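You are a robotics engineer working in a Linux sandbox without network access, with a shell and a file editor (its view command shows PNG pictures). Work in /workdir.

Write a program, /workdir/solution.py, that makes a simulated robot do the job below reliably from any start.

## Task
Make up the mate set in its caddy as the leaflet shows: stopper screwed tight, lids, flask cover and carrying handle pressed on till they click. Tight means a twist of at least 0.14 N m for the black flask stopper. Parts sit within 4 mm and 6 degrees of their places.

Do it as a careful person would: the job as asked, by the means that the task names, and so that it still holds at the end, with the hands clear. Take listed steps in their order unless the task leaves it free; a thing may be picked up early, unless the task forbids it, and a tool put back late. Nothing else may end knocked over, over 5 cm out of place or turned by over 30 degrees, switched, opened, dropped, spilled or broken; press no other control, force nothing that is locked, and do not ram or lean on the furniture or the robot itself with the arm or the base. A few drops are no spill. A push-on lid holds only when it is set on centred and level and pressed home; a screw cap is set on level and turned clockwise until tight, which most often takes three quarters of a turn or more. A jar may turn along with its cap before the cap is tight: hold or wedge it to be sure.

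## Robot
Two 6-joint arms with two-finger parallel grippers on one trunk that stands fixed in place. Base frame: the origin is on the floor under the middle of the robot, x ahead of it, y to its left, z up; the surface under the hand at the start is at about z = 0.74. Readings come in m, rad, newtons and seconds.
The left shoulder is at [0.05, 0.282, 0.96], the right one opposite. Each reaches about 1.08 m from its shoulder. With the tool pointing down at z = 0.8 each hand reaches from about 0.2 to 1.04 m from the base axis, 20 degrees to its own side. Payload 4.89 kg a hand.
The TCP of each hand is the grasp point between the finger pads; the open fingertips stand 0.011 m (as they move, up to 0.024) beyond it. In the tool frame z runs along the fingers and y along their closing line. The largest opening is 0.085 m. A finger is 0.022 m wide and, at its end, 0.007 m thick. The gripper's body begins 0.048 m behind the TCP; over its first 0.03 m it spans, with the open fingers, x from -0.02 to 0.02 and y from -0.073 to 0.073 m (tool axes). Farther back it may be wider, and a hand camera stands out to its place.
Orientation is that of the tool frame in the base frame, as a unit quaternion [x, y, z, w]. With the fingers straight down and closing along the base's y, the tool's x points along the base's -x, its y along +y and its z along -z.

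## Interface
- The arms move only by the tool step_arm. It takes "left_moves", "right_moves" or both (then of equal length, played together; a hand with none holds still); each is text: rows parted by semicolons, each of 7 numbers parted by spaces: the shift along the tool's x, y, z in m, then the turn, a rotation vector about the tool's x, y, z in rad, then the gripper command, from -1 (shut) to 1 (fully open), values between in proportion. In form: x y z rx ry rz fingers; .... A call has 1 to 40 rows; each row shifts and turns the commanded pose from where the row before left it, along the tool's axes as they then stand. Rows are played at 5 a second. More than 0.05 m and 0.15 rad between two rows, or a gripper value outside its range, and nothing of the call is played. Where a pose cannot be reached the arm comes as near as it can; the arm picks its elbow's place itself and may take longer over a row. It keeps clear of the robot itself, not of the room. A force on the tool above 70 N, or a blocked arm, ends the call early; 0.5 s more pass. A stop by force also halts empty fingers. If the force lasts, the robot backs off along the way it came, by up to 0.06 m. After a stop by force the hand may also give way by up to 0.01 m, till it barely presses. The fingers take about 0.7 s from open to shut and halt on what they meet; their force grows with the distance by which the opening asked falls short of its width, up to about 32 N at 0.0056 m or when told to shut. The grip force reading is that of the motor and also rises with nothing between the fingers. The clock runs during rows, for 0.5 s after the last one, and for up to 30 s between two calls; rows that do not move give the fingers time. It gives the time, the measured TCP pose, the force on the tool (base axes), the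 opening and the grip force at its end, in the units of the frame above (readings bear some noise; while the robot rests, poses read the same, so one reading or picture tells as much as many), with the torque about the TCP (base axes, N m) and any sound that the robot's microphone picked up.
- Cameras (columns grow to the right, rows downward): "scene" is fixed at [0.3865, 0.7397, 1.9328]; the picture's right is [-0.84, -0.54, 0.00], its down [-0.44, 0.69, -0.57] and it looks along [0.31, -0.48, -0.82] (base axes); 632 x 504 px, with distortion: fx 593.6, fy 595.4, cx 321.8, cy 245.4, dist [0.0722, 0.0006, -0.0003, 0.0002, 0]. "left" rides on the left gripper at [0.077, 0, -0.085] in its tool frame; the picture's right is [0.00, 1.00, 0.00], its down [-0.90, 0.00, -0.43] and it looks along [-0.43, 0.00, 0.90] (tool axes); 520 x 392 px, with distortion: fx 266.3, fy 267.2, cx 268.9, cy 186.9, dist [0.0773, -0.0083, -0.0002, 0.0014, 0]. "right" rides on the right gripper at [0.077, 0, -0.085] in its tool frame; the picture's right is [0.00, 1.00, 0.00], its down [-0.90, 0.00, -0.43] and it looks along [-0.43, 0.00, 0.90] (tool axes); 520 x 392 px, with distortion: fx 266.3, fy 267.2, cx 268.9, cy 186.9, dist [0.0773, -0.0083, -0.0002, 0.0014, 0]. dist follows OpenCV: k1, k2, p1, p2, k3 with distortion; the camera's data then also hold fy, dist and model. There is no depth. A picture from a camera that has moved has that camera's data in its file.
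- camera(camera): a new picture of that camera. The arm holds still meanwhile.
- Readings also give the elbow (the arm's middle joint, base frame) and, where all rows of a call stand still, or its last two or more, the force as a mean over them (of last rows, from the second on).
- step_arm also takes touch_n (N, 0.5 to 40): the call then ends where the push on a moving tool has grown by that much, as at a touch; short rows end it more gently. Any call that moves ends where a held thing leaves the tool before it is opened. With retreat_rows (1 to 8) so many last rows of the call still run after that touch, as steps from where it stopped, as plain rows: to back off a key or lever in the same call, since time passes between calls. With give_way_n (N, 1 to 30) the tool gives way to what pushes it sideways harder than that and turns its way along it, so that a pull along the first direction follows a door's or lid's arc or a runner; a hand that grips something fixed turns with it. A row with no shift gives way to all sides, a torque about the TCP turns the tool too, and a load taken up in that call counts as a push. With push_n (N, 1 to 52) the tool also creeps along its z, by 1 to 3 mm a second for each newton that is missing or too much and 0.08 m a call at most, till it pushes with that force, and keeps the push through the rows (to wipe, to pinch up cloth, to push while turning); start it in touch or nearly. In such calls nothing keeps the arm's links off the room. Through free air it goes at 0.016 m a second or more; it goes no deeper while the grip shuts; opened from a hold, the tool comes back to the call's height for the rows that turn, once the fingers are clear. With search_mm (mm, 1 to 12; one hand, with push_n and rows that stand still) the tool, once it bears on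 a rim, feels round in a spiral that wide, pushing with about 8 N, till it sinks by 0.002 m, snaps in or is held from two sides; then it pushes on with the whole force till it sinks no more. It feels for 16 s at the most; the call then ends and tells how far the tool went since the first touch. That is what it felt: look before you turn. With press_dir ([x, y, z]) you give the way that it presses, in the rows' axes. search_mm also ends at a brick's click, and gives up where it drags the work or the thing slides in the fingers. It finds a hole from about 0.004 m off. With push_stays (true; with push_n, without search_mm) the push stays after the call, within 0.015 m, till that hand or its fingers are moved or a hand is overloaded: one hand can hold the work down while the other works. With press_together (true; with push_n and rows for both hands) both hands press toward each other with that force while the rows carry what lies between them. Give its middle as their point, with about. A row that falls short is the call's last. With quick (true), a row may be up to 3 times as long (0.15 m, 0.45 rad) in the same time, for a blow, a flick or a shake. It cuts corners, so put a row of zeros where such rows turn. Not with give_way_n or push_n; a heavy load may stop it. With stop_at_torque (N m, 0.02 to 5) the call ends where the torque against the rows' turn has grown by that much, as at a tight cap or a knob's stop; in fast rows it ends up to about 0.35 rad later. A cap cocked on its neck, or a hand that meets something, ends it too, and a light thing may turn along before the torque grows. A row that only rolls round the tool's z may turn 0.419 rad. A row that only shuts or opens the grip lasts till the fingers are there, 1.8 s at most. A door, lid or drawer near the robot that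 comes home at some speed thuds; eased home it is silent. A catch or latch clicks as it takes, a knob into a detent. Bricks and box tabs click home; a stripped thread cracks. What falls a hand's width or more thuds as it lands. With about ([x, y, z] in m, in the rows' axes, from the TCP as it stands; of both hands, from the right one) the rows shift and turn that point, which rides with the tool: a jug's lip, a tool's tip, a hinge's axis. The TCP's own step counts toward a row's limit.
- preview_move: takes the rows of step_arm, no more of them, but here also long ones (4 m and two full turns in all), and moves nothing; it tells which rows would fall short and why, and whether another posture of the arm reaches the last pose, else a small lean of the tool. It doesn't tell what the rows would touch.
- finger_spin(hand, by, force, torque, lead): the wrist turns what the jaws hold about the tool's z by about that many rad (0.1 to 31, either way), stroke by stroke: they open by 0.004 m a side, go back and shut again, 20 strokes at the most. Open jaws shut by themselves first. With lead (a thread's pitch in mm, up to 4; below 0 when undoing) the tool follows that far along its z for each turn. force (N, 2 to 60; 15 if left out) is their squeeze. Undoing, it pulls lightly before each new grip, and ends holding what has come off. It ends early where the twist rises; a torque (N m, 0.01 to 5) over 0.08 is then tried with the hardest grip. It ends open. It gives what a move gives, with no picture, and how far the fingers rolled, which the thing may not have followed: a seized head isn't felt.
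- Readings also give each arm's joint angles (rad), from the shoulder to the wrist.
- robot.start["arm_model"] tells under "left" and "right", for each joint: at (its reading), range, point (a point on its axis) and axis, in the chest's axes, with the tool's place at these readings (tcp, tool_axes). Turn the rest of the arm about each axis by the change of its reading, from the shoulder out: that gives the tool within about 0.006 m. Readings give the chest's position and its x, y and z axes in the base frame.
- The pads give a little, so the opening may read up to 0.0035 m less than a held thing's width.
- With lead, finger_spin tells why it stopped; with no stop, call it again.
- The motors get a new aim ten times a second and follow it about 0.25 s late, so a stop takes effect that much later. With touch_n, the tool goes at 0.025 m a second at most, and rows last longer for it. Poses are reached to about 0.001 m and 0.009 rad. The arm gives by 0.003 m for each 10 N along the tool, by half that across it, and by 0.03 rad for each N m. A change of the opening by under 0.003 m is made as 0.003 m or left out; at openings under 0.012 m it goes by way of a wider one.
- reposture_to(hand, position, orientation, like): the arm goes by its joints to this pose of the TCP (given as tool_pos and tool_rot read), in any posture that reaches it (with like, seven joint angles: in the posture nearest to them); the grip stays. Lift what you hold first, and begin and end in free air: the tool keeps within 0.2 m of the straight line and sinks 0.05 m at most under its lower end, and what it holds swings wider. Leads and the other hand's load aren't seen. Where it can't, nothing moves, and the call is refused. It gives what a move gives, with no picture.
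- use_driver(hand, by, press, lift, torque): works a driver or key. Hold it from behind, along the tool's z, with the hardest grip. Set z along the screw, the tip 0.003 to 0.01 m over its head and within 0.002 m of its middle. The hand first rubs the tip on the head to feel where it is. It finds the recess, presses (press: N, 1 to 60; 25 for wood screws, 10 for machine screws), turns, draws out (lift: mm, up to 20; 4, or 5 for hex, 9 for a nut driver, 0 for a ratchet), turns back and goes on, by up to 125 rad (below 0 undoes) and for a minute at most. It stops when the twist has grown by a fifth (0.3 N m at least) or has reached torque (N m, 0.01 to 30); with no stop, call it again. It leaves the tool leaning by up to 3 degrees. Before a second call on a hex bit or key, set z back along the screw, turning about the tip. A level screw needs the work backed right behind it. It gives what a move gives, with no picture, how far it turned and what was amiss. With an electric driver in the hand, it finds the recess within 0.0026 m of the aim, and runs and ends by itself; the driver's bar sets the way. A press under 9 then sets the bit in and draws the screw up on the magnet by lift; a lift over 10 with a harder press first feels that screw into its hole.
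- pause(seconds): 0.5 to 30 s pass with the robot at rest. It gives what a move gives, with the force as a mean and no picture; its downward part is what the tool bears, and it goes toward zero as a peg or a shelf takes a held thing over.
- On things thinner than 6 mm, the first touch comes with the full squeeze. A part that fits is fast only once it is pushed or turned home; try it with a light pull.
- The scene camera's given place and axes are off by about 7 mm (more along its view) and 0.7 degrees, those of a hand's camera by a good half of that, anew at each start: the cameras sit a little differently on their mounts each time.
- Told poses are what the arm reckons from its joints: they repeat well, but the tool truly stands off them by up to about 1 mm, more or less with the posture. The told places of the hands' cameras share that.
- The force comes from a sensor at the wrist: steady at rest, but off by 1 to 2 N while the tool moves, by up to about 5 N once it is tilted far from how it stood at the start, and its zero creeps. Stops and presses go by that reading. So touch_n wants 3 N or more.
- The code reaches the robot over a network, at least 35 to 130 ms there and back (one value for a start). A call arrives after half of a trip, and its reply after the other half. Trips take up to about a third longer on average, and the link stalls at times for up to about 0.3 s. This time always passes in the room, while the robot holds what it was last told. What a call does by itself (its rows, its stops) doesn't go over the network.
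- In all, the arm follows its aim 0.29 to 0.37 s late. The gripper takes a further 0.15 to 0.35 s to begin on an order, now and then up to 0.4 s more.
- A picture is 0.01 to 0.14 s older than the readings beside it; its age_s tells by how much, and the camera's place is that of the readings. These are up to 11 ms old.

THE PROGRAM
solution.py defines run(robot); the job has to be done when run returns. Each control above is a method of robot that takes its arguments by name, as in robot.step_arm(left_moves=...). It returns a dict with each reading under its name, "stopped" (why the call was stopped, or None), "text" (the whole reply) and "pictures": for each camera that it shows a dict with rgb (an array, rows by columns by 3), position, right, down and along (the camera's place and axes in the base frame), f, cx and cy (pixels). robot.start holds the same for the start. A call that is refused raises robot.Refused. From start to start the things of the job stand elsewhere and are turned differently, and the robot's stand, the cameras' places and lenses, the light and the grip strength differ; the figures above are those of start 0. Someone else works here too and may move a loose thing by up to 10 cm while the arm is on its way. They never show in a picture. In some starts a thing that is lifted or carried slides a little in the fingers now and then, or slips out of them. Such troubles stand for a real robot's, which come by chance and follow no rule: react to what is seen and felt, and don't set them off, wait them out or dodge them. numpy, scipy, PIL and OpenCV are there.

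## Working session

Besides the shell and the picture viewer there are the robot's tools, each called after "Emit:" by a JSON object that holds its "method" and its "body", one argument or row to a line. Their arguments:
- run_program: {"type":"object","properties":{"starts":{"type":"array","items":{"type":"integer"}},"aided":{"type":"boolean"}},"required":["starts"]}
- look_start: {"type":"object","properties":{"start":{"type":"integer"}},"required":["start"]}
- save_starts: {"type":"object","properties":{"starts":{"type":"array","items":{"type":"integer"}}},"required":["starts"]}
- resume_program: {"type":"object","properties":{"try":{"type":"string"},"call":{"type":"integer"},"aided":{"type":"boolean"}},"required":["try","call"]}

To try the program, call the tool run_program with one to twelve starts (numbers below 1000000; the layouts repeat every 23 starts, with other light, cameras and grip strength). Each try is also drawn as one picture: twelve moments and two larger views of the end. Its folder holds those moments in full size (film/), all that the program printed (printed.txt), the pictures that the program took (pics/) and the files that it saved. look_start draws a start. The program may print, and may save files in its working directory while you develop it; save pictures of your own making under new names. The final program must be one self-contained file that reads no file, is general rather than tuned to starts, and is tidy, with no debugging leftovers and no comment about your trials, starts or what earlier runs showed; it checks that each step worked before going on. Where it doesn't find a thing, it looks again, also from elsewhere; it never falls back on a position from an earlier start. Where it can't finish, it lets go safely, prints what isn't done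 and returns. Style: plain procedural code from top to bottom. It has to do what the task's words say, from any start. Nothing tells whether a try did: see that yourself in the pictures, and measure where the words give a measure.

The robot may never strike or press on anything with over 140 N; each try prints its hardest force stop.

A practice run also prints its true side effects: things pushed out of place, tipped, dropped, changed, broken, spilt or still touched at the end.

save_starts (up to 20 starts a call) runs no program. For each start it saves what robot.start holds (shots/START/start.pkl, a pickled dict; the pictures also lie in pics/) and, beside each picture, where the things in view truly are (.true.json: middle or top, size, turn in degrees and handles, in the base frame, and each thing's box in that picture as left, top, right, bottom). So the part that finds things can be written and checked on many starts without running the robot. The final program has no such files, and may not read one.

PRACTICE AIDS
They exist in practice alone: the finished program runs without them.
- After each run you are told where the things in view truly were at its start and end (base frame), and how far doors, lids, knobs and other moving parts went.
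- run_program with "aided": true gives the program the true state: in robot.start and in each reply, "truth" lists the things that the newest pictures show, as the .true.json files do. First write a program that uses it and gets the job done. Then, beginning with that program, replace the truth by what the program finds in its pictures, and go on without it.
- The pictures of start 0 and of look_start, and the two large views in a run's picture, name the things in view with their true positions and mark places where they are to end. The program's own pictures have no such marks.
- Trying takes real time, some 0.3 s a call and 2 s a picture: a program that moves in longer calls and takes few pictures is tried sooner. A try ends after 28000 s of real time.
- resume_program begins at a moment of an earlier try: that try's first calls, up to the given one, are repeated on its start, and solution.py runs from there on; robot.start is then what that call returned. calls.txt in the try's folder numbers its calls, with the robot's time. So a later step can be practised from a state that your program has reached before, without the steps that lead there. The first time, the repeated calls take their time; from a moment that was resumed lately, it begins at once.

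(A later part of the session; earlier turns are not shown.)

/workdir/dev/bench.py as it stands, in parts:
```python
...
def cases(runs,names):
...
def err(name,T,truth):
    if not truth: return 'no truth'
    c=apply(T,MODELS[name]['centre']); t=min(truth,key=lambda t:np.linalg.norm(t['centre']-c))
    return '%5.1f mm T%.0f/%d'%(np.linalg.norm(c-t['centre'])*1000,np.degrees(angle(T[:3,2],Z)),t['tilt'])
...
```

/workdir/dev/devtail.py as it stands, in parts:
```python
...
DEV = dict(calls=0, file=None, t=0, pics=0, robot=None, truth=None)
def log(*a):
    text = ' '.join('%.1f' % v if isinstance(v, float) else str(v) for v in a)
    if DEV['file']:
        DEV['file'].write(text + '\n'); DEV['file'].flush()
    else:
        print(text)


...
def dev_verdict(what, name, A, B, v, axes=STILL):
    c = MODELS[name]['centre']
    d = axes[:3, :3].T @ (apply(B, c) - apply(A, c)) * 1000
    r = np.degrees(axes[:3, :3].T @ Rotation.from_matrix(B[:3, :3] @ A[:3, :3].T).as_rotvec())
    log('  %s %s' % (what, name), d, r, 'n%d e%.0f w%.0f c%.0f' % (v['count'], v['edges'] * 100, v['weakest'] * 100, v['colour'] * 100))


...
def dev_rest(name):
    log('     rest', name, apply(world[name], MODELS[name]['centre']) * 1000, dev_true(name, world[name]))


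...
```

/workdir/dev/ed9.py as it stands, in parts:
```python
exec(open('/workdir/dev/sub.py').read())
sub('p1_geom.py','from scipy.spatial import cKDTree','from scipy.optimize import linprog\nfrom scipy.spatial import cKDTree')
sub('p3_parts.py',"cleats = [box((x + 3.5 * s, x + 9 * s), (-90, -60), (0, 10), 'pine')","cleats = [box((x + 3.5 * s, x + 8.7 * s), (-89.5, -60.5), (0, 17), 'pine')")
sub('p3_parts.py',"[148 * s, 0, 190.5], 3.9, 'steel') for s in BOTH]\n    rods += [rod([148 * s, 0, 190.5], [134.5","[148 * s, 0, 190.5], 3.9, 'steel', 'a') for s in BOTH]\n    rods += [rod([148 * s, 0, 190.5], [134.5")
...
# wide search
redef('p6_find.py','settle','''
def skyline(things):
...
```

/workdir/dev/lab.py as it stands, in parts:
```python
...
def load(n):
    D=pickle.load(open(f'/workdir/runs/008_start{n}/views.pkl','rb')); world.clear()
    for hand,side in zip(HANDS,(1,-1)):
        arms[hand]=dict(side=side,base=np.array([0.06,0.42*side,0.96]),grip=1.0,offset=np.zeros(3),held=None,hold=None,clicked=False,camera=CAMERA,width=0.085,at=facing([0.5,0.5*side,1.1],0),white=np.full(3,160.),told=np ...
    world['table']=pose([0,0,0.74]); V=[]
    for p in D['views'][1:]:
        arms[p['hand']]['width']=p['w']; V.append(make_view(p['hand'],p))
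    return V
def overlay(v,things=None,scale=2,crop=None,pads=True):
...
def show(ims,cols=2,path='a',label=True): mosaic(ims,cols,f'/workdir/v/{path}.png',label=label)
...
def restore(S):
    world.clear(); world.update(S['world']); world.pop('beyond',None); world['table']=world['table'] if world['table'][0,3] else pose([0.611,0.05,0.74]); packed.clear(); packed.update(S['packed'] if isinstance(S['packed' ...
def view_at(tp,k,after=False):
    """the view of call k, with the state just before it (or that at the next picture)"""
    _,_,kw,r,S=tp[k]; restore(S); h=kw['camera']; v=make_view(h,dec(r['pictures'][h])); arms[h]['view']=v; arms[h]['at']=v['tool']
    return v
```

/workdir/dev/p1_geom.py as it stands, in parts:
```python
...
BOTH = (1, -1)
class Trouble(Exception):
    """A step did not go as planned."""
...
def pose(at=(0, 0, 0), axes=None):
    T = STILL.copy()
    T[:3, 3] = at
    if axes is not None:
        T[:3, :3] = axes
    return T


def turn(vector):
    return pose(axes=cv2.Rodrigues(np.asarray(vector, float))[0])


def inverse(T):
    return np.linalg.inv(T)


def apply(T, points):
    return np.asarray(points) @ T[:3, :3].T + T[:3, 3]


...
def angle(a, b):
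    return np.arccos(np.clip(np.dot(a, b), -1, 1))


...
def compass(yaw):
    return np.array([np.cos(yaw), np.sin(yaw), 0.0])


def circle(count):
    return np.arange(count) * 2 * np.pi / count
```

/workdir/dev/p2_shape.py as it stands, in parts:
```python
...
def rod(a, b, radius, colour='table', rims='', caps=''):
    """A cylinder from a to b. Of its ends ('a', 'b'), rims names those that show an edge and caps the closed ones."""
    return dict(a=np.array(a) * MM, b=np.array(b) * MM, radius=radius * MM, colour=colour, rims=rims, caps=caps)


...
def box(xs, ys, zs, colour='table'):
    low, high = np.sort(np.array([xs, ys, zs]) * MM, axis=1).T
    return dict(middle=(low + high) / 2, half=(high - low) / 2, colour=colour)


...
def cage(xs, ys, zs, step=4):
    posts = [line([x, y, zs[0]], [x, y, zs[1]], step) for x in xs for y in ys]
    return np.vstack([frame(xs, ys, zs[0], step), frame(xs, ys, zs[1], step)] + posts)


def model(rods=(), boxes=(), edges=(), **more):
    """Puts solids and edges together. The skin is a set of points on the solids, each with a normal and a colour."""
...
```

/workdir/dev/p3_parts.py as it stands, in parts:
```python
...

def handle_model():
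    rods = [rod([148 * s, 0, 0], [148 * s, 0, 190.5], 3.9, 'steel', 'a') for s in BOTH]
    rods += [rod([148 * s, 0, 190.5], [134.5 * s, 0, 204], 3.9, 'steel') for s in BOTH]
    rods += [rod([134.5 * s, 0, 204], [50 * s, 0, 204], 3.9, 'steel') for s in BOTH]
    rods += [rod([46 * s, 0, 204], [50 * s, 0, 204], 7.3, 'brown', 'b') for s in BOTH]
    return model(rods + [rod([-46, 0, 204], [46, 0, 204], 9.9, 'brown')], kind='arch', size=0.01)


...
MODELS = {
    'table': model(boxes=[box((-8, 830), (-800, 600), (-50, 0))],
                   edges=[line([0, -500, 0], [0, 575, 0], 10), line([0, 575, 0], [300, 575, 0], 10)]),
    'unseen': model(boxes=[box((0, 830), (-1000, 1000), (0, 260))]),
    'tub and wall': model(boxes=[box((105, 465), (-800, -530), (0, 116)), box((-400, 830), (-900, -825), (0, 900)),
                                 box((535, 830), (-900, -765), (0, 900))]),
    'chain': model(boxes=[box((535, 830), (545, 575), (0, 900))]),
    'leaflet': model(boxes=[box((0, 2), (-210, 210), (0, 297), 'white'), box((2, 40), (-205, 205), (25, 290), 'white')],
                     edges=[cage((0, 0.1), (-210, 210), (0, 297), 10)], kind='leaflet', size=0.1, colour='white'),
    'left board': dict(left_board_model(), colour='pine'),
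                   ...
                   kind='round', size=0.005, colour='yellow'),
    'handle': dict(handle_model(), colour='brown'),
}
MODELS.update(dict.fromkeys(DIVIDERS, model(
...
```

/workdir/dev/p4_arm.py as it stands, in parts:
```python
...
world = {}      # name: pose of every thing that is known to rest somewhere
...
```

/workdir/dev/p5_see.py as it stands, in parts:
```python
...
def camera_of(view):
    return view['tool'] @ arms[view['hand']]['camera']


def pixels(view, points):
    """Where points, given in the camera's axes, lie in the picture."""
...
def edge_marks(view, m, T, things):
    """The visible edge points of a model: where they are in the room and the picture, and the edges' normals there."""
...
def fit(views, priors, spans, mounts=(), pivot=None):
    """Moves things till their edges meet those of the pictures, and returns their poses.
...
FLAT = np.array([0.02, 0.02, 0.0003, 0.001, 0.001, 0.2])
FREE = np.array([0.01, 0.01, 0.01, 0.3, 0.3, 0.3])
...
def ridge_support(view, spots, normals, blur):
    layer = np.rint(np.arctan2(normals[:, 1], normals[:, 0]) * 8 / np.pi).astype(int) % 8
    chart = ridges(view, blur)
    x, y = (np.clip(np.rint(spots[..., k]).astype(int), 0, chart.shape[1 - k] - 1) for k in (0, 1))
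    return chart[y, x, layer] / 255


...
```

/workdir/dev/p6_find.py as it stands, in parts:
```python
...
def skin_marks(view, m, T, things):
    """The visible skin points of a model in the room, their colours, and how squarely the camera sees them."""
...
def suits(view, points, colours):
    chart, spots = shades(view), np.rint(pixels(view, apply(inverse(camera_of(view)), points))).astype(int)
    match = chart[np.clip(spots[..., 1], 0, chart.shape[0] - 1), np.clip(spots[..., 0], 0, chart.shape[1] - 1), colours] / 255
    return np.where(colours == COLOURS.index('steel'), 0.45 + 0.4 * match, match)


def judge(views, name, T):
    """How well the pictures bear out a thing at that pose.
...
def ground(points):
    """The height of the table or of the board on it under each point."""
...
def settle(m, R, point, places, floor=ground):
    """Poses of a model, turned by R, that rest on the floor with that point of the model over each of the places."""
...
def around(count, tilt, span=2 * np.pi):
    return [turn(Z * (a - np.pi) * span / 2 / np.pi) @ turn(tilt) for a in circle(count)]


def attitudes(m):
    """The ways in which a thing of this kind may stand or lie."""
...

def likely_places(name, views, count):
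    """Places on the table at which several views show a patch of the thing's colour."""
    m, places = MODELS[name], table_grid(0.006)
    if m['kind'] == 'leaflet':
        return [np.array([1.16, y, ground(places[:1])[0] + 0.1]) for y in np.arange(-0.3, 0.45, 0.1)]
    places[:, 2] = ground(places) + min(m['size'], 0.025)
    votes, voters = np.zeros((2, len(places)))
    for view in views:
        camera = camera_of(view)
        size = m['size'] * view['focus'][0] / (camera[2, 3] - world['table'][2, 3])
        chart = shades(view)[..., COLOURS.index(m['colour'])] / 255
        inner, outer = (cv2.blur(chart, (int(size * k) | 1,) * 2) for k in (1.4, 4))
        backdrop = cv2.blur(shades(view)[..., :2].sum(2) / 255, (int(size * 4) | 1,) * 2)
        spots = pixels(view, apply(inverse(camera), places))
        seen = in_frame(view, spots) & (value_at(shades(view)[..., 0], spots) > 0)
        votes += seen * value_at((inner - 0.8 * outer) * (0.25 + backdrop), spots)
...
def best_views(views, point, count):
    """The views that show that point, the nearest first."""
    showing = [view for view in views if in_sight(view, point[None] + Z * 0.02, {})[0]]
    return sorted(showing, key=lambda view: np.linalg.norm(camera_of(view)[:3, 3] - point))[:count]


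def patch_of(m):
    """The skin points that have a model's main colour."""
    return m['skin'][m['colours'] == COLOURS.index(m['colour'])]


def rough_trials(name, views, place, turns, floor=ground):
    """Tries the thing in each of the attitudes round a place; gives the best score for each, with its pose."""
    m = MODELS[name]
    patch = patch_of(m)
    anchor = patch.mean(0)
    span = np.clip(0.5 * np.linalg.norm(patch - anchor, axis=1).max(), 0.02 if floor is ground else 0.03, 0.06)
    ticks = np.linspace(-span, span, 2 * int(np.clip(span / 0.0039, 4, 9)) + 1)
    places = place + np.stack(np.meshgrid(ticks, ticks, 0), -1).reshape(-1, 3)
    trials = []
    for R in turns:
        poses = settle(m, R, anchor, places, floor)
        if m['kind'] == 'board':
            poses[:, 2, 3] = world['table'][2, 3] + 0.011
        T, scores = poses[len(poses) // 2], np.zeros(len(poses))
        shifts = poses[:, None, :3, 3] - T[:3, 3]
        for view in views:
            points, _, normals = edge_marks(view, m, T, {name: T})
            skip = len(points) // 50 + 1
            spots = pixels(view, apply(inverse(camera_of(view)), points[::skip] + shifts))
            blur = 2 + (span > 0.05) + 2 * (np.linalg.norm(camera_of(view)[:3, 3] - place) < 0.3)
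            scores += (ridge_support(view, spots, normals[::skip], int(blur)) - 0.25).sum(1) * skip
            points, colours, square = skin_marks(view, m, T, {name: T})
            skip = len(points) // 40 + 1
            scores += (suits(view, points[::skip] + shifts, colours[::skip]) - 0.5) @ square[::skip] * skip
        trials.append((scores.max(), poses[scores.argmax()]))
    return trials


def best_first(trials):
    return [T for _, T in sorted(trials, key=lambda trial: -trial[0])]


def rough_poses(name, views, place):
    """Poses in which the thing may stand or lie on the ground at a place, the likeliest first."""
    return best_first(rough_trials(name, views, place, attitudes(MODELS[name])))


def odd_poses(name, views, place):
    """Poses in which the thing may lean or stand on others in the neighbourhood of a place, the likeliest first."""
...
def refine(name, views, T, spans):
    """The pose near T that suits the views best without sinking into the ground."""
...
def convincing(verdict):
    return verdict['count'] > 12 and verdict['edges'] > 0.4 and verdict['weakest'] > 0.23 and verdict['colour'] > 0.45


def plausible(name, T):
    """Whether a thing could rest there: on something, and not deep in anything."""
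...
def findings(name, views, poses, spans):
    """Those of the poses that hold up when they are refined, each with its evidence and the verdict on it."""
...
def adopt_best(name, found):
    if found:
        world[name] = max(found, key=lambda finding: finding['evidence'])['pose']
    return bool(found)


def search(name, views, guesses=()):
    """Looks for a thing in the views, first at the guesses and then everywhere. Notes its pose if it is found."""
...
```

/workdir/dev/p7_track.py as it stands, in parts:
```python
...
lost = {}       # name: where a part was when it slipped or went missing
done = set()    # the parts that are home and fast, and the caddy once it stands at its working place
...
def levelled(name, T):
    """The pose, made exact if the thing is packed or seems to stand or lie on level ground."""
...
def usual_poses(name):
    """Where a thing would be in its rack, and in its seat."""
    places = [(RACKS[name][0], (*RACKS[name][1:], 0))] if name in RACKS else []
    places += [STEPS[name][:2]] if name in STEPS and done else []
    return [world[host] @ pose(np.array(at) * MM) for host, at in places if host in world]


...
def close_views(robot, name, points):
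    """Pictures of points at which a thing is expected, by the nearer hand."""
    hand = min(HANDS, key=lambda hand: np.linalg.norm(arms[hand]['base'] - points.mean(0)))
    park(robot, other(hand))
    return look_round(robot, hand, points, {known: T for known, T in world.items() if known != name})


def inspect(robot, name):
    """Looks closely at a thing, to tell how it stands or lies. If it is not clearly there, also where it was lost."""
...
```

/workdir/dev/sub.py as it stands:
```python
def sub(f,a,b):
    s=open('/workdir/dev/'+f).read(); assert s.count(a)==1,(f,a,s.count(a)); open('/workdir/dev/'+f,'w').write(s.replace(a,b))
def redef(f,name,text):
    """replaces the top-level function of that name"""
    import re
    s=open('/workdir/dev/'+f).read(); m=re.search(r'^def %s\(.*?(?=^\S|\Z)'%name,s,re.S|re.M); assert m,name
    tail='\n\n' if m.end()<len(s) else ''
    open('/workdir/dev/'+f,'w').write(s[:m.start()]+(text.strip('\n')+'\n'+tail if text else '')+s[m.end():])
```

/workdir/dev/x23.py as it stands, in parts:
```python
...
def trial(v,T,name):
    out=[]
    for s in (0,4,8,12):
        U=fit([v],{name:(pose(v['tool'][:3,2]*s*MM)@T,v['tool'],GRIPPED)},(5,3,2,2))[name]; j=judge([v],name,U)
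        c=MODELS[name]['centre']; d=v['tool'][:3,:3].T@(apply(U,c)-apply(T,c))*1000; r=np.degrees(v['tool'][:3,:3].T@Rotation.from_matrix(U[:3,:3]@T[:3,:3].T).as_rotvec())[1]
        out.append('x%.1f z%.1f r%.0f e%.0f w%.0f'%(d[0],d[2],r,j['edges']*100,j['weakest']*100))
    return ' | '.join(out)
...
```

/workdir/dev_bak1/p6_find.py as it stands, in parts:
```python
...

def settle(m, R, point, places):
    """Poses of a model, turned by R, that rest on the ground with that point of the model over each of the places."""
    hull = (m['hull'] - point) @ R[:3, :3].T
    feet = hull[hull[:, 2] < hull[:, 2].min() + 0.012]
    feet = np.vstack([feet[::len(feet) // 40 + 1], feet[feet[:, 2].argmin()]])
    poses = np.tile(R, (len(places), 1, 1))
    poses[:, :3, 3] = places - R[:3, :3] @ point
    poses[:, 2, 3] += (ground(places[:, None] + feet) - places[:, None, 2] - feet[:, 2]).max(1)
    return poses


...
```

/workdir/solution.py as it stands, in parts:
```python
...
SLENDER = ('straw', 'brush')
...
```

View /workdir/v/a.png

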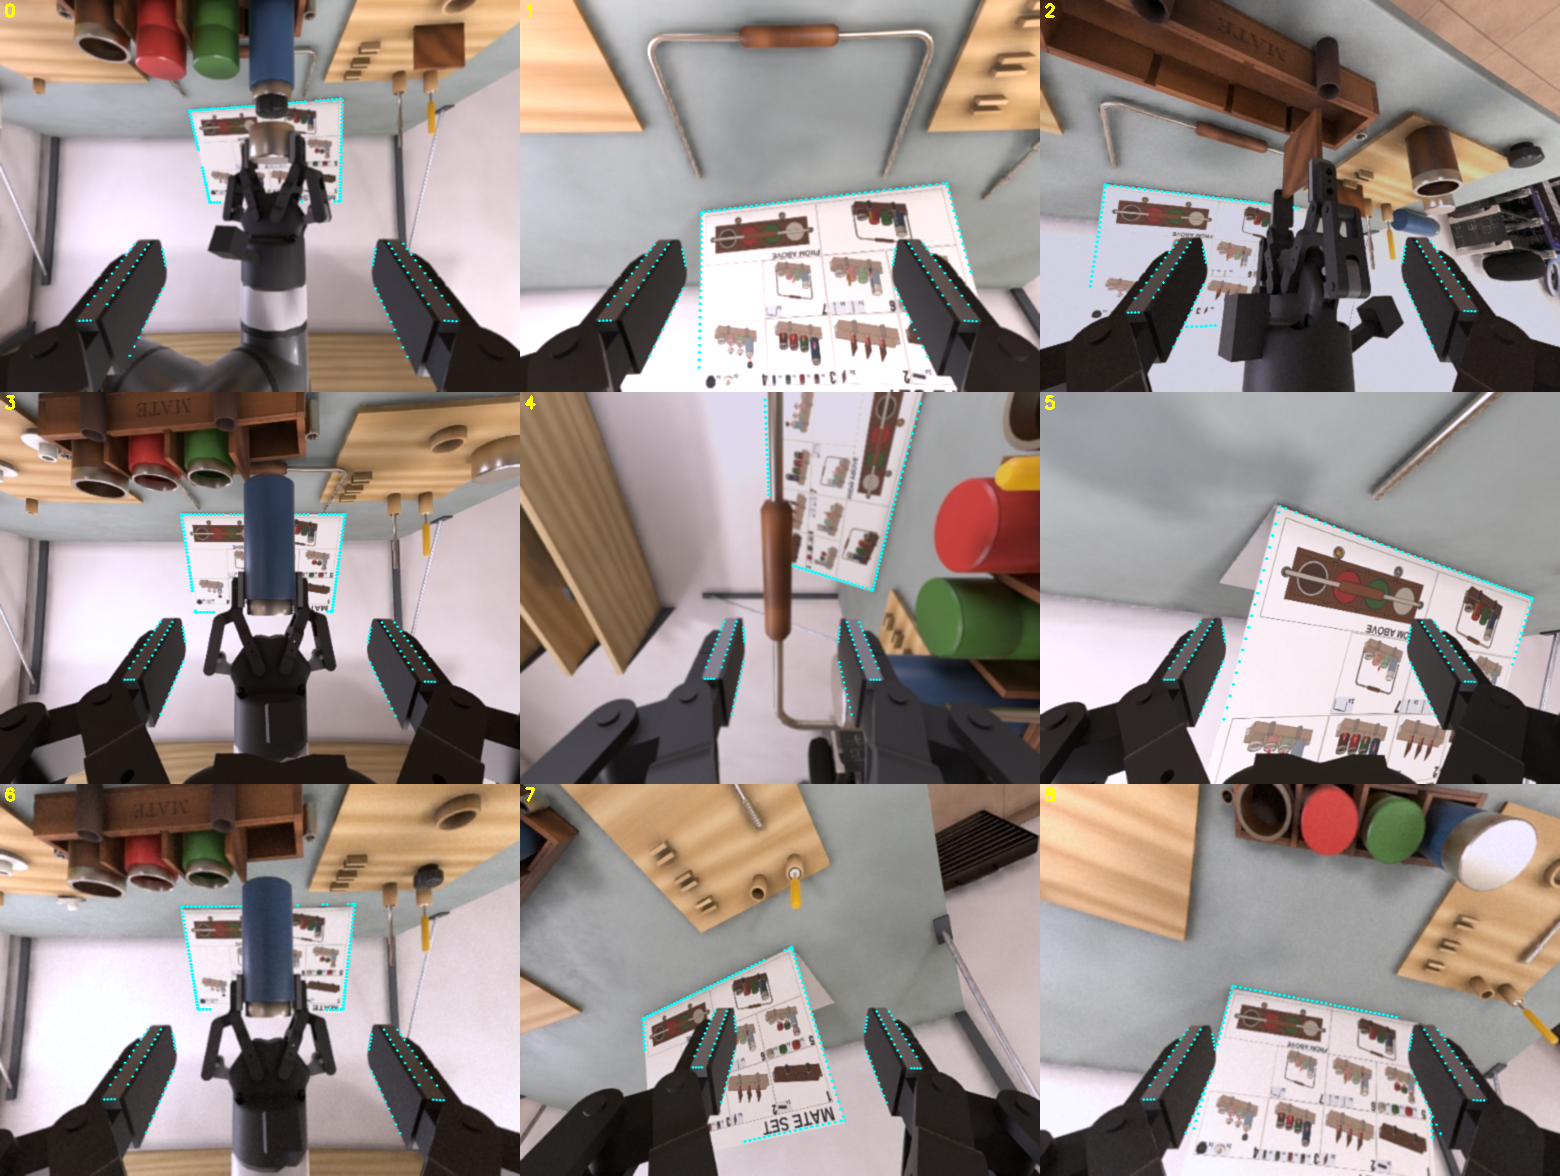

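```bash
cd /workdir/dev; cat > ed10.py <<'E'
exec(open('/workdir/dev/sub.py').read())
sub('p3_parts.py',"""    'leaflet': model(boxes=[box((0, 2), (-210, 210), (0, 297), 'white'), box((2, 40), (-205, 205), (25, 290), 'white')],
                     edges=[cage((0, 0.1), (-210, 210), (0, 297), 10)], kind""","""    'leaflet': model(boxes=[box((0, 2), (-210, 210), (5, 302), 'white'), box((2, 40), (-208, 208), (25, 295), 'white')],
                     edges=[cage((0, 0.1), (-210, 210), (5, 302), 10)], kind""")
sub('p3_parts.py','''def handle_model():
    rods = [rod([148 * s, 0, 0], [148 * s, 0, 190.5], 3.9, 'steel', 'a') for s in BOTH]
    rods += [rod([148 * s, 0, 190.5], [134.5 * s, 0, 204], 3.9, 'steel') for s in BOTH]
    rods += [rod([134.5 * s, 0, 204], [50 * s, 0, 204], 3.9, 'steel') for s in BOTH]
    rods += [rod([46 * s, 0, 204], [50 * s, 0, 204], 7.3, 'brown', 'b') for s in BOTH]
    return model(rods + [rod([-46, 0, 204], [46, 0, 204], 9.9, 'brown')], kind='arch', size=0.01)
''','''def handle_model(sides):
    """The handle's bar, with a leg on each of those sides."""
    rods = [rod([148 * s, 0, 0], [148 * s, 0, 190.5], 3.9, 'steel', 'a') for s in sides]
    rods += [rod([148 * s, 0, 190.5], [134.5 * s, 0, 204], 3.9, 'steel') for s in sides]
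    rods += [rod([134.5 * s, 0, 204], [50 * s, 0, 204], 3.9, 'steel') for s in BOTH]
    rods += [rod([46 * s, 0, 204], [50 * s, 0, 204], 7.3, 'brown', 'b') for s in BOTH]
    return model(rods + [rod([-46, 0, 204], [46, 0, 204], 9.9, 'brown')], kind='arch', size=0.01, colour='brown')
''')
sub('p3_parts.py',"    'handle': dict(handle_model(), colour='brown'),\n","    'handle': handle_model(BOTH),\n    'bar': handle_model(()),\n")
redef('p6_find.py','skyline','')
redef('p6_find.py','settle','''def settle(m, R, point, places):
    """Poses of a model, turned by R, that rest on the ground with that point of the model over each of the places."""
    hull = (m['hull'] - point) @ R[:3, :3].T
    feet = hull[hull[:, 2] < hull[:, 2].min() + 0.012]
    feet = np.vstack([feet[::len(feet) // 40 + 1], feet[feet[:, 2].argmin()]])
    poses = np.tile(R, (len(places), 1, 1))
    poses[:, :3, 3] = places - R[:3, :3] @ point
    poses[:, 2, 3] += (ground(places[:, None] + feet) - places[:, None, 2] - feet[:, 2]).max(1)
    return poses
''')
sub('p6_find.py','''def likely_places(name, views, count):
    """Places on the table at which several views show a patch of the thing's colour."""''','''def likely_places(name, views, count, heights=(0,)):
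    """Places at those heights over the table at which several views show a patch of the thing's colour."""''')
sub('p6_find.py',"""    votes, voters = np.zeros((2, len(places)))
""","""    places = np.vstack([places + Z * height for height in heights])
    votes, voters = np.zeros((2, len(places)))
""")
redef('p6_find.py','rough_trials','''def rough_poses(name, views, place, turns, aloft=False):
    """Tries the thing in each of the attitudes round a place, on the ground or aloft; the likeliest poses come first."""
    m = MODELS[name]
    patch = patch_of(m)
    anchor = patch.mean(0)
    span = np.clip(0.5 * np.linalg.norm(patch - anchor, axis=1).max(), 0.02, 0.06)
    ticks = np.linspace(-span, span, 2 * int(np.clip(span / 0.0039, 4, 9)) + 1)
    places = place + np.stack(np.meshgrid(ticks, ticks, np.linspace(-0.016, 0.016, 5) if aloft else 0), -1).reshape(-1, 3)
    trials = []
    for R in turns:
        poses = settle(m, R, anchor, places) if not aloft else np.array([pose(at) for at in places]) @ R @ pose(-anchor)
        if m['kind'] == 'board':
            poses[:, 2, 3] = world['table'][2, 3] + 0.011
        T, scores = poses[len(poses) // 2], np.zeros(len(poses))
        shifts = poses[:, None, :3, 3] - T[:3, 3]
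        for view in views:
            points, _, normals = edge_marks(view, m, T, {name: T})
            skip = len(points) // 50 + 1
            spots = pixels(view, apply(inverse(camera_of(view)), points[::skip] + shifts))
            blur = 2 + (span > 0.05) + 2 * (np.linalg.norm(camera_of(view)[:3, 3] - place) < 0.3)
            scores += (ridge_support(view, spots, normals[::skip], int(blur)) - 0.25).sum(1) * skip
            points, colours, square = skin_marks(view, m, T, {name: T})
            skip = len(points) // 40 + 1
            scores += (suits(view, points[::skip] + shifts, colours[::skip]) - 0.5) @ square[::skip] * skip
        trials.append((scores.max(), poses[scores.argmax()]))
    return [T for _, T in sorted(trials, key=lambda trial: -trial[0])]
''')
redef('p6_find.py','best_first','')
E
grep -n "def redef" -A12 sub.py
```

```text
3:def redef(f,name,text):
4-    """replaces the top-level function of that name"""
5-    import re
6-    s=open('/workdir/dev/'+f).read(); m=re.search(r'^def %s\(.*?(?=^\S|\Z)'%name,s,re.S|re.M); assert m,name
7-    tail='\n\n' if m.end()<len(s) else ''
8-    open('/workdir/dev/'+f,'w').write(s[:m.start()]+(text.strip('\n')+'\n'+tail if text else '')+s[m.end():])
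```

```bash
cd /workdir/dev; python - <<'E'
s=open('ed10.py').read()
s=s.replace("redef('p6_find.py','rough_trials'","redef('p6_find.py','rough_poses','')\nredef('p6_find.py','rough_trials'")
s+='''
redef('p6_find.py','odd_poses',\'\'\'def odd_poses(name, views, place):
    """Poses in which a thing may lean or stand on others at a place. The handle is found by its bar."""
    if name == 'handle':
        turns = [R for tilt in (-0.5, -0.25, 0, 0.25, 0.5) for R in around(20, Y * tilt, np.pi)]
        bar = fit(views, {'bar': (rough_poses('bar', views, place, turns, True)[0], FREE)}, (6, 3, 2))['bar']
        poses = [bar @ pose(Z * 0.204) @ turn(X * a) @ pose(-Z * 0.204) for a in circle(120)]
        return sorted(poses, key=lambda T: -judge(views, name, T)['evidence'])[:4]
    count = int(np.clip(MODELS[name]['reach'] / 0.0025, 12, 30))
    turns = [R for tilt in (0.4, 0.8, 1.2, 1.95, 2.35, 2.75) for R in around(count, Y * tilt)]
    return rough_poses(name, views, place, attitudes(MODELS[name]) + turns, True)[:8]
\'\'\')
sub('p6_find.py',"""    return lowest > -0.006 and touches and not any(
""","""    return lowest > -0.006 and touches and np.min(gaps.get('leaflet', 0)) > -0.006 and not any(
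""")
redef('p6_find.py','findings',\'\'\'def findings(name, views, poses, spans):
    """Those of the poses that hold up when they are refined, each with its evidence and the verdict on it.

    A slender thing that lies is also tried farther along its axis and the other way round.
    """
    def tried(T):
        T = refine(name, views, T, spans)
        verdict = judge(views, name, T)
        return dict(verdict, evidence=verdict['evidence'] / len(views), pose=T)

    trials, middle = [tried(T) for T in poses], pose(MODELS[name]['centre'])
    best = max(trials, key=lambda trial: trial['evidence'])['pose']
    if name in SLENDER and best[2, 2] < 0.8:
        trials += [tried(best @ middle @ turn(X * a) @ pose(Z * shift) @ inverse(middle))
                   for a in (0, np.pi) for shift in np.linspace(-0.036, 0.036, 13)]
    return [trial for trial in trials if convincing(trial) and plausible(name, trial['pose'])]


def certain(found):
    return any(finding['weakest'] > 0.55 and finding['edges'] > 0.6 for finding in found)


def sightings(name, views):
    """What a search of the whole table yields: on the ground, and for a thing that was lost also higher up."""
    m, found = MODELS[name], []
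    spans = (9, 6, 3, 2) if m['reach'] > 0.1 else (5, 3, 2, 2)
    for heights in [(0,)] + [np.arange(0, 0.22, 0.012)] * (name in lost and name != 'caddy'):
        for place in [] if certain(found) else likely_places(name, views, 5, heights):
            near = best_views(views, place, 4)
            if near and not certain(found):
                poses = odd_poses(name, near, place) if len(heights) > 1 else rough_poses(name, near, place, attitudes(m))[:4]
                found += findings(name, near, poses, spans)
    return found
\'\'\')
redef('p6_find.py','search',\'\'\'def search(name, views, guesses=()):
    """Looks for a thing in the views, first at the guesses and then everywhere. Notes its pose if it is found."""
    found = []
    for guess in guesses:
        near = best_views(views, apply(guess, MODELS[name]['centre']), 4)
        found += findings(name, near, [guess], (5, 3, 2, 2)) if near else []
    return adopt_best(name, found + sightings(name, views) if not found or name in lost and not certain(found) else found)
\'\'\')
sub('p7_track.py',"lost = {}       # name: where a part was when it slipped or went missing\\n","")
sub('p4_arm.py',"world = {}      # name: pose of every thing that is known to rest somewhere\\n","world = {}      # name: pose of every thing that is known to rest somewhere\\nlost = {}       # name: where a part was when it slipped or went missing\\n")
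redef('p7_track.py','inspect',\'\'\'def inspect(robot, name):
    """Looks closely at a thing, to tell how it stands or lies. If it is not to be seen there, also where it was lost."""
    m, found = MODELS[name], []
    if name in world:
        T = world[name]
        views = close_views(robot, name, apply(T, m['hull'][::4]))
        place = apply(T, patch_of(m).mean(0))
        found = findings(name, views, [T] + rough_poses(name, views, place, attitudes(m))[:18], (9, 6, 3, 2, 2))
        if name in lost and not certain(found):
            found += findings(name, views, odd_poses(name, views, place), (9, 6, 3, 2, 2))
    if name in lost and not found:
        world.pop(name, None)
        place = np.r_[lost[name][:2], world['table'][2, 3] + 0.05]
        views = close_views(robot, name, np.array([place + compass(a) * out for a in circle(12) for out in (0.03, 0.08)]))
        found = sightings(name, views)
        log('hunt', [(round(f['evidence']), round(f['edges'] * 100)) for f in found])  # DEV
    if not adopt_best(name, found):
        world.pop(name, None)
        raise Trouble('the %s is not to be seen' % name)
    world[name] = levelled(name, world[name])
    dev_verdict('inspect', name, world[name], world[name], judge(views, name, world[name]))  # DEV
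    dev_rest(name)  # DEV
\'\'\')
'''
open('ed10.py','w').write(s)
E
python ed10.py; grep -n "rough_poses\|rough_trials\|skyline\|best_first" p*_*.py
cat > x70.py <<'E'
# x70.py [indices]: the search after a drop, on the saved surveys
exec(open('/workdir/dev/bench.py').read())
idx=[int(a) for a in sys.argv[1:]]
for i in idx:
    c=pickle.load(open('/workdir/dev/drops/%d.pkl'%i,'rb')); name=c['name']; tp=c['entries']; ks=sorted(tp); t0=time.time()
    V=[view_at(tp,k) for k in ks]; S=tp[ks[-1]][4]; restore(S); lost.clear(); lost[name]=np.zeros(3); done.clear(); done.update(S['extra']['done'])
    world['leaflet']=fit(V,{'leaflet':(world['leaflet'],FLAT)},(16,10,6,3,2))['leaflet']
    world.pop(name,None); ok=search(name,V,usual_poses(name))
    if ok:
        T=levelled(name,world[name]); v=judge(best_views(V,apply(T,MODELS[name]['centre']),4),name,T)
        print(i,c['run'],name,'bad' if c['bad'] else '',err(name,T,c['truth']),apply(T,MODELS[name]['centre'])*1000,'T%.0f e%.0f w%.0f c%.0f'%(np.degrees(angle(T[:3,2],Z)),v['edges']*100,v['weakest']*100,v['colour']*100),'%.0fs'%(time.time()-t0),flush=True)
    else: print(i,c['run'],name,'MISSING',[(t['centre'],t['tilt']) for t in c['truth']],'%.0fs'%(time.time()-t0),flush=True)
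E
mkdir -p drops; python - <<'E'
import pickle
for i,c in enumerate(pickle.load(open('/workdir/dev/drops.pkl','rb'))): pickle.dump(c,open('/workdir/dev/drops/%d.pkl'%i,'wb'))
E
rm drops.pkl; export OMP_NUM_THREADS=1 OPENBLAS_NUM_THREADS=1; (python x70.py 4 20 24 27 37 43 48 64 66 75 76 77 79 96 99 > /tmp/o1 2>&1 & python x70.py 100 101 102 123 129 130 131 134 136 138 146 149 157 158 159 > /tmp/o2 2>&1; wait); cat /tmp/o1 /tmp/o2
```

```text
p6_find.py:140:def rough_poses(name, views, place, turns, aloft=False):
p6_find.py:172:        bar = fit(views, {'bar': (rough_poses('bar', views, place, turns, True)[0], FREE)}, (6, 3, 2))['bar']
p6_find.py:177:    return rough_poses(name, views, place, attitudes(MODELS[name]) + turns, True)[:8]
p6_find.py:248:                poses = odd_poses(name, near, place) if len(heights) > 1 else rough_poses(name, near, place, attitudes(m))[:4]
p7_track.py:263:        found = findings(name, views, [T] + rough_poses(name, views, place, attitudes(m))[:18], (9, 6, 3, 2, 2))
4 025_start23 handle bad no truth [ 742.  -322.3  752.2] T88 e57 w53 c78 6s
20 025_start27 handle bad no truth [ 831.  -270.5  858.3] T0 e44 w38 c72 1s
24 025_start30 mate MISSING [([0.74, 0.202, 0.826], 0)] 26s
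27 025_start54 divider 2 bad   1.0 mm T0/90 [838.1  38.2 773. ] T0 e68 w43 c91 18s
37 025_start54 handle bad no truth [ 707.8 -317.7  750.4] T89 e71 w68 c82 3s
43 025_start55 stopper bad   4.6 mm T48/62 [1099.7  239.8  759.3] T48 e74 w67 c97 1s
48 025_start55 handle bad no truth [ 831.4 -472.6  857.6] T0 e57 w32 c72 1s
64 025_start75 cover bad 957.2 mm T136/90 [1106.3 -212.   786.8] T136 e46 w42 c79 16s
66 025_start75 handle bad no truth [ 830.9 -469.4  858.3] T0 e72 w61 c72 1s
75 026_start13 green lid MISSING [([0.597, -0.055, 0.018], 180)] 15s
76 026_start13 cover MISSING [([0.949, 0.45, 0.779], 90)] 21s
77 026_start13 straw bad   2.1 mm T94/96 [901.2 276.7 749.2] T94 e60 w56 c75 11s
79 026_start13 handle bad no truth [ 832.9 -267.6  858.2] T0 e55 w52 c74 1s
96 026_start49 cover MISSING [([0.442, 0.342, 0.02], 0)] 18s
99 026_start49 handle bad no truth [ 800.2 -258.5  776.8] T79 e83 w81 c82 26s
100 026_start51 handle bad no truth [ 824.3 -235.9  797.1] T114 e71 w69 c77 19s
101 026_start51 divider 1 bad   3.4 mm T22/22 [864.4 373.6 784.4] T22 e69 w63 c96 13s
102 026_start51 divider 2 bad   1.5 mm T22/24 [899.8 360.2 782.3] T22 e65 w60 c96 12s
123 026_start71 cover bad   0.9 mm T0/180 [783.2 620.1 760. ] T0 e64 w59 c67 1s
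129 026_start79 mate bad 1067.0 mm T92/0 [ 706.7 -138.1  784. ] T92 e46 w43 c81 25s
130 026_start79 stopper bad 1216.2 mm T78/180 [1147.8  503.4  759.4] T78 e43 w43 c56 13s
131 026_start79 pourer 1 bad   1.8 mm T133/135 [1013.6 -328.1  755.5] T133 e64 w60 c71 10s
134 026_start79 cover bad   0.8 mm T0/180 [946.1  97.8 760. ] T0 e66 w60 c63 2s
136 026_start79 handle bad no truth [ 831.7 -475.3  857.9] T0 e51 w31 c69 1s
138 026_start80 divider 1 bad   1.1 mm T134/46 [851.6 280.3 786.2] T134 e72 w67 c97 9s
146 026_start80 straw bad   1.2 mm T111/112 [1006.9  375.   770.4] T111 e82 w67 c79 62s
149 026_start80 handle bad no truth [ 822.1 -366.3  859. ] T0 e36 w30 c62 46s
157 026_start84 pourer 2 bad   7.2 mm T7/180 [ 870.9 -216.5  760. ] T7 e71 w63 c92 2s
158 026_start84 green lid MISSING [([1.236, 0.75, 0.018], 180)] 11s
159 026_start84 cover bad   1.2 mm T3/180 [675.9 290.2 771. ] T3 e65 w57 c70 2s
```

```bash
cd /workdir/dev; cat > x71.py <<'E'
# x71.py i[:x,y,z] ...: crops round the true place in the best views, with the found pose
exec(open('/workdir/dev/bench.py').read())
ims=[]
for a in sys.argv[1:]:
    i=int(a.split(':')[0])
    c=pickle.load(open('/workdir/dev/drops/%d.pkl'%i,'rb')); name=c['name']; tp=c['entries']; ks=sorted(tp)
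    V=[view_at(tp,k) for k in ks]; S=tp[ks[-1]][4]; restore(S); lost.clear(); lost[name]=np.zeros(3); world.pop(name,None)
    p=np.array(eval(a.split(':')[1])) if ':' in a else np.array(c['truth'][-1]['centre'])
    for H in ((0,),np.arange(0,.22,.012)): print(i,name,[tuple((q*1000).round().astype(int).tolist()) for q in likely_places(name,V,8,H)])
    near=best_views(V,p,4); F=findings(name,near,odd_poses(name,near,p)+rough_poses(name,near,p,attitudes(MODELS[name]))[:4],(5,3,2,2))
    print('   at truth',[(err(name,f['pose'],c['truth']),round(f['evidence']),round(f['edges']*100),round(f['weakest']*100),round(f['colour']*100)) for f in sorted(F,key=lambda f:-f['evidence'])[:4]])
    for v in near:
        u=pixels(v,apply(inverse(camera_of(v)),p)); r=max(MODELS[name]['reach']*900,55); u=np.clip(u,r,np.array([520,392])-r)
        im=overlay(v,{name:max(F,key=lambda f:f['evidence'])['pose']} if F else {'left board':world['left board']},scale=150/r,crop=[u[0]-r,u[1]-r,u[0]+r,u[1]+r],pads=False); ims.append(cv2.resize(im,(300,300)))
show(ims,4)
E
export OMP_NUM_THREADS=1 OPENBLAS_NUM_THREADS=1; python x71.py 24 76 149:0.825,-0.403,0.95 157:0.872,-0.218,0.753
```

```text
24 mate [(975, 427, 776), (776, 405, 776), (1040, -355, 766), (800, -42, 765), (906, 331, 776), (961, 324, 776), (730, 156, 765), (870, 508, 776)]
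24 mate [(934, -326, 907), (873, -314, 985), (828, -314, 987), (958, 417, 808), (870, -324, 910), (975, -336, 850), (736, 202, 814), (802, -43, 803)]
   at truth [('  0.8 mm T1/0', 47, 80, 77, 79), ('  0.7 mm T1/0', 47, 79, 76, 79), ('  5.5 mm T7/0', 26, 59, 50, 72), ('  8.0 mm T11/0', 20, 54, 47, 66)]
76 cover [(967, 460, 763), (1072, 63, 760), (1066, 142, 760), (1065, 205, 760), (785, -282, 768), (1057, 387, 760), (1149, -260, 760), (1061, 293, 760)]
76 cover [(959, 453, 781), (745, -273, 981), (932, 433, 825), (945, -261, 928), (1060, 148, 777), (1070, 58, 776), (916, -264, 979), (1055, 426, 791)]
   at truth []
149 handle [(916, 353, 759), (971, -385, 760), (726, 362, 759), (671, -353, 759), (1014, 627, 750), (610, -470, 750), (1163, 73, 750), (815, -438, 750)]
149 handle [(923, 385, 782), (730, 352, 787), (894, -381, 872), (791, -354, 967), (714, 185, 854), (654, -386, 789), (855, 288, 912), (988, 601, 816)]
   at truth []
157 pourer 2 [(869, -213, 754), (1128, -228, 754), (1069, 69, 754), (1099, -78, 754), (1055, 151, 754), (1117, -171, 754), (1080, 15, 754), (1104, -124, 754)]
157 pourer 2 [(866, -210, 768), (1126, -228, 770), (1091, -233, 808), (1055, -237, 849), (1103, -122, 768), (1054, 146, 774), (1102, -174, 780), (1093, -68, 768)]
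   at truth [('  3.4 mm T10/180', 28, 70, 62, 90), ('  3.3 mm T10/180', 27, 69, 60, 90), ('  5.1 mm T7/180', 26, 67, 61, 89), ('  7.0 mm T14/180', 26, 67, 60, 90)]
```

View /workdir/v/a.png

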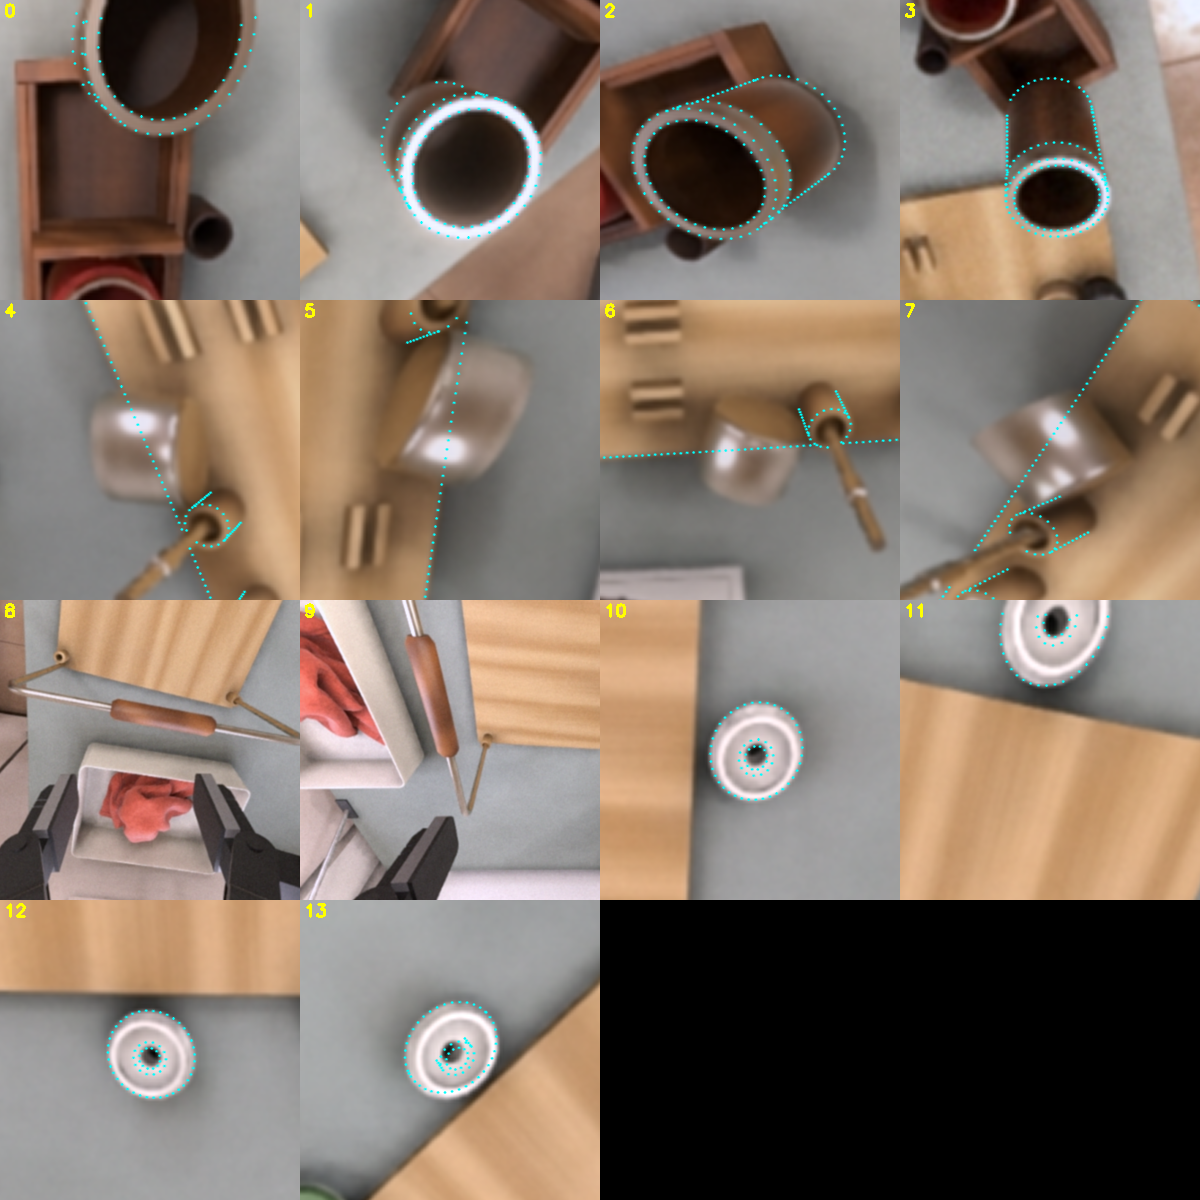

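```bash
cd /workdir/dev; cat > x72.py <<'E'
exec(open('/workdir/dev/bench.py').read())
ims=[]; n=0; seen=set()
for run,name,tp,ks,hunt,truth,line in cases(['025','026'],sys.argv[1].split(',')):
    t=[t for t in truth if t['tilt']>float(sys.argv[2])]
    if not t or (run,name,tuple(t[0]['centre'])) in seen or t[0]['centre'][2]<0.7: continue
    seen.add((run,name,tuple(t[0]['centre'])))
    p=np.array(t[0]['centre']); print(run,name,ks,t[0]['tilt'],line[5:])
    for k in ks[:3]:
        v=view_at(tp,k); u=pixels(v,apply(inverse(camera_of(v)),p)); r=50; u=np.clip(u,r,np.array([520,392])-r).astype(int)
        ims.append(cv2.resize(np.clip(v['image'][u[1]-r:u[1]+r,u[0]-r:u[0]+r]*0.9,0,255).astype(np.uint8),(250,250),interpolation=cv2.INTER_CUBIC))
show(ims[:24],6)
E
export OMP_NUM_THREADS=1 OPENBLAS_NUM_THREADS=1; python x72.py pourer,cover 125
```

```text
026_start71 cover [962, 964, 967] 180 rest cover [783.1 621.5 760. ] est-true [ 0.1  0.5 -0. ] T180/180
026_start79 pourer 1 [1011, 1013, 1015, 1018, 1020, 1022] 135 rest pourer 1 [1016.2 -328.6  756.1] est-true [1.2 0.4 0.1] T134/135
026_start79 pourer 2 [1166, 1168, 1170] 135 rest pourer 2 [ 822.7 -311.5  764.3] est-true [ 0.7 -0.5  0.3] T0/0
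026_start79 cover [1443, 1445, 1447] 180 rest cover [944.9  98.  760. ] est-true [-1.1  1.  -0. ] T0/180
026_start79 cover [1521, 1523, 1525] 180 rest cover [836.  295.5 771.8] est-true [-1.   0.5  0.8] T180/180
026_start84 pourer 2 [773, 775, 777] 180 rest pourer 2 [ 871.1 -216.4  753.1] est-true [-0.9  1.6  0.1] T180/180
026_start84 pourer 2 [796, 798, 801] 180 rest pourer 2 [801.1 -74.1 761.6] est-true [ 3.1 -5.1  8.6] T34/180
026_start84 pourer 2 [850, 852, 855] 180 rest pourer 2 [797.7 -55.  762.4] est-true [ 1.7 -2.   9.4] T18/180
026_start84 pourer 2 [897, 899, 901] 180 rest pourer 2 [803.8 -29.9 753.1] est-true [-0.2  1.1  0.1] T180/180
026_start84 pourer 2 [921, 923, 925] 135 P pourer 2 the pourer 2 is not to be seen
026_start84 cover [1182, 1184, 1186] 180 rest cover [675.6 290.1 770.8] est-true [ 0.6 -0.9 -0.2] T2/180
026_start84 cover [1260, 1262, 1264] 180 rest cover [804.8 292.6 770.3] est-true [-0.2 -0.4 -0.7] T180/180
```

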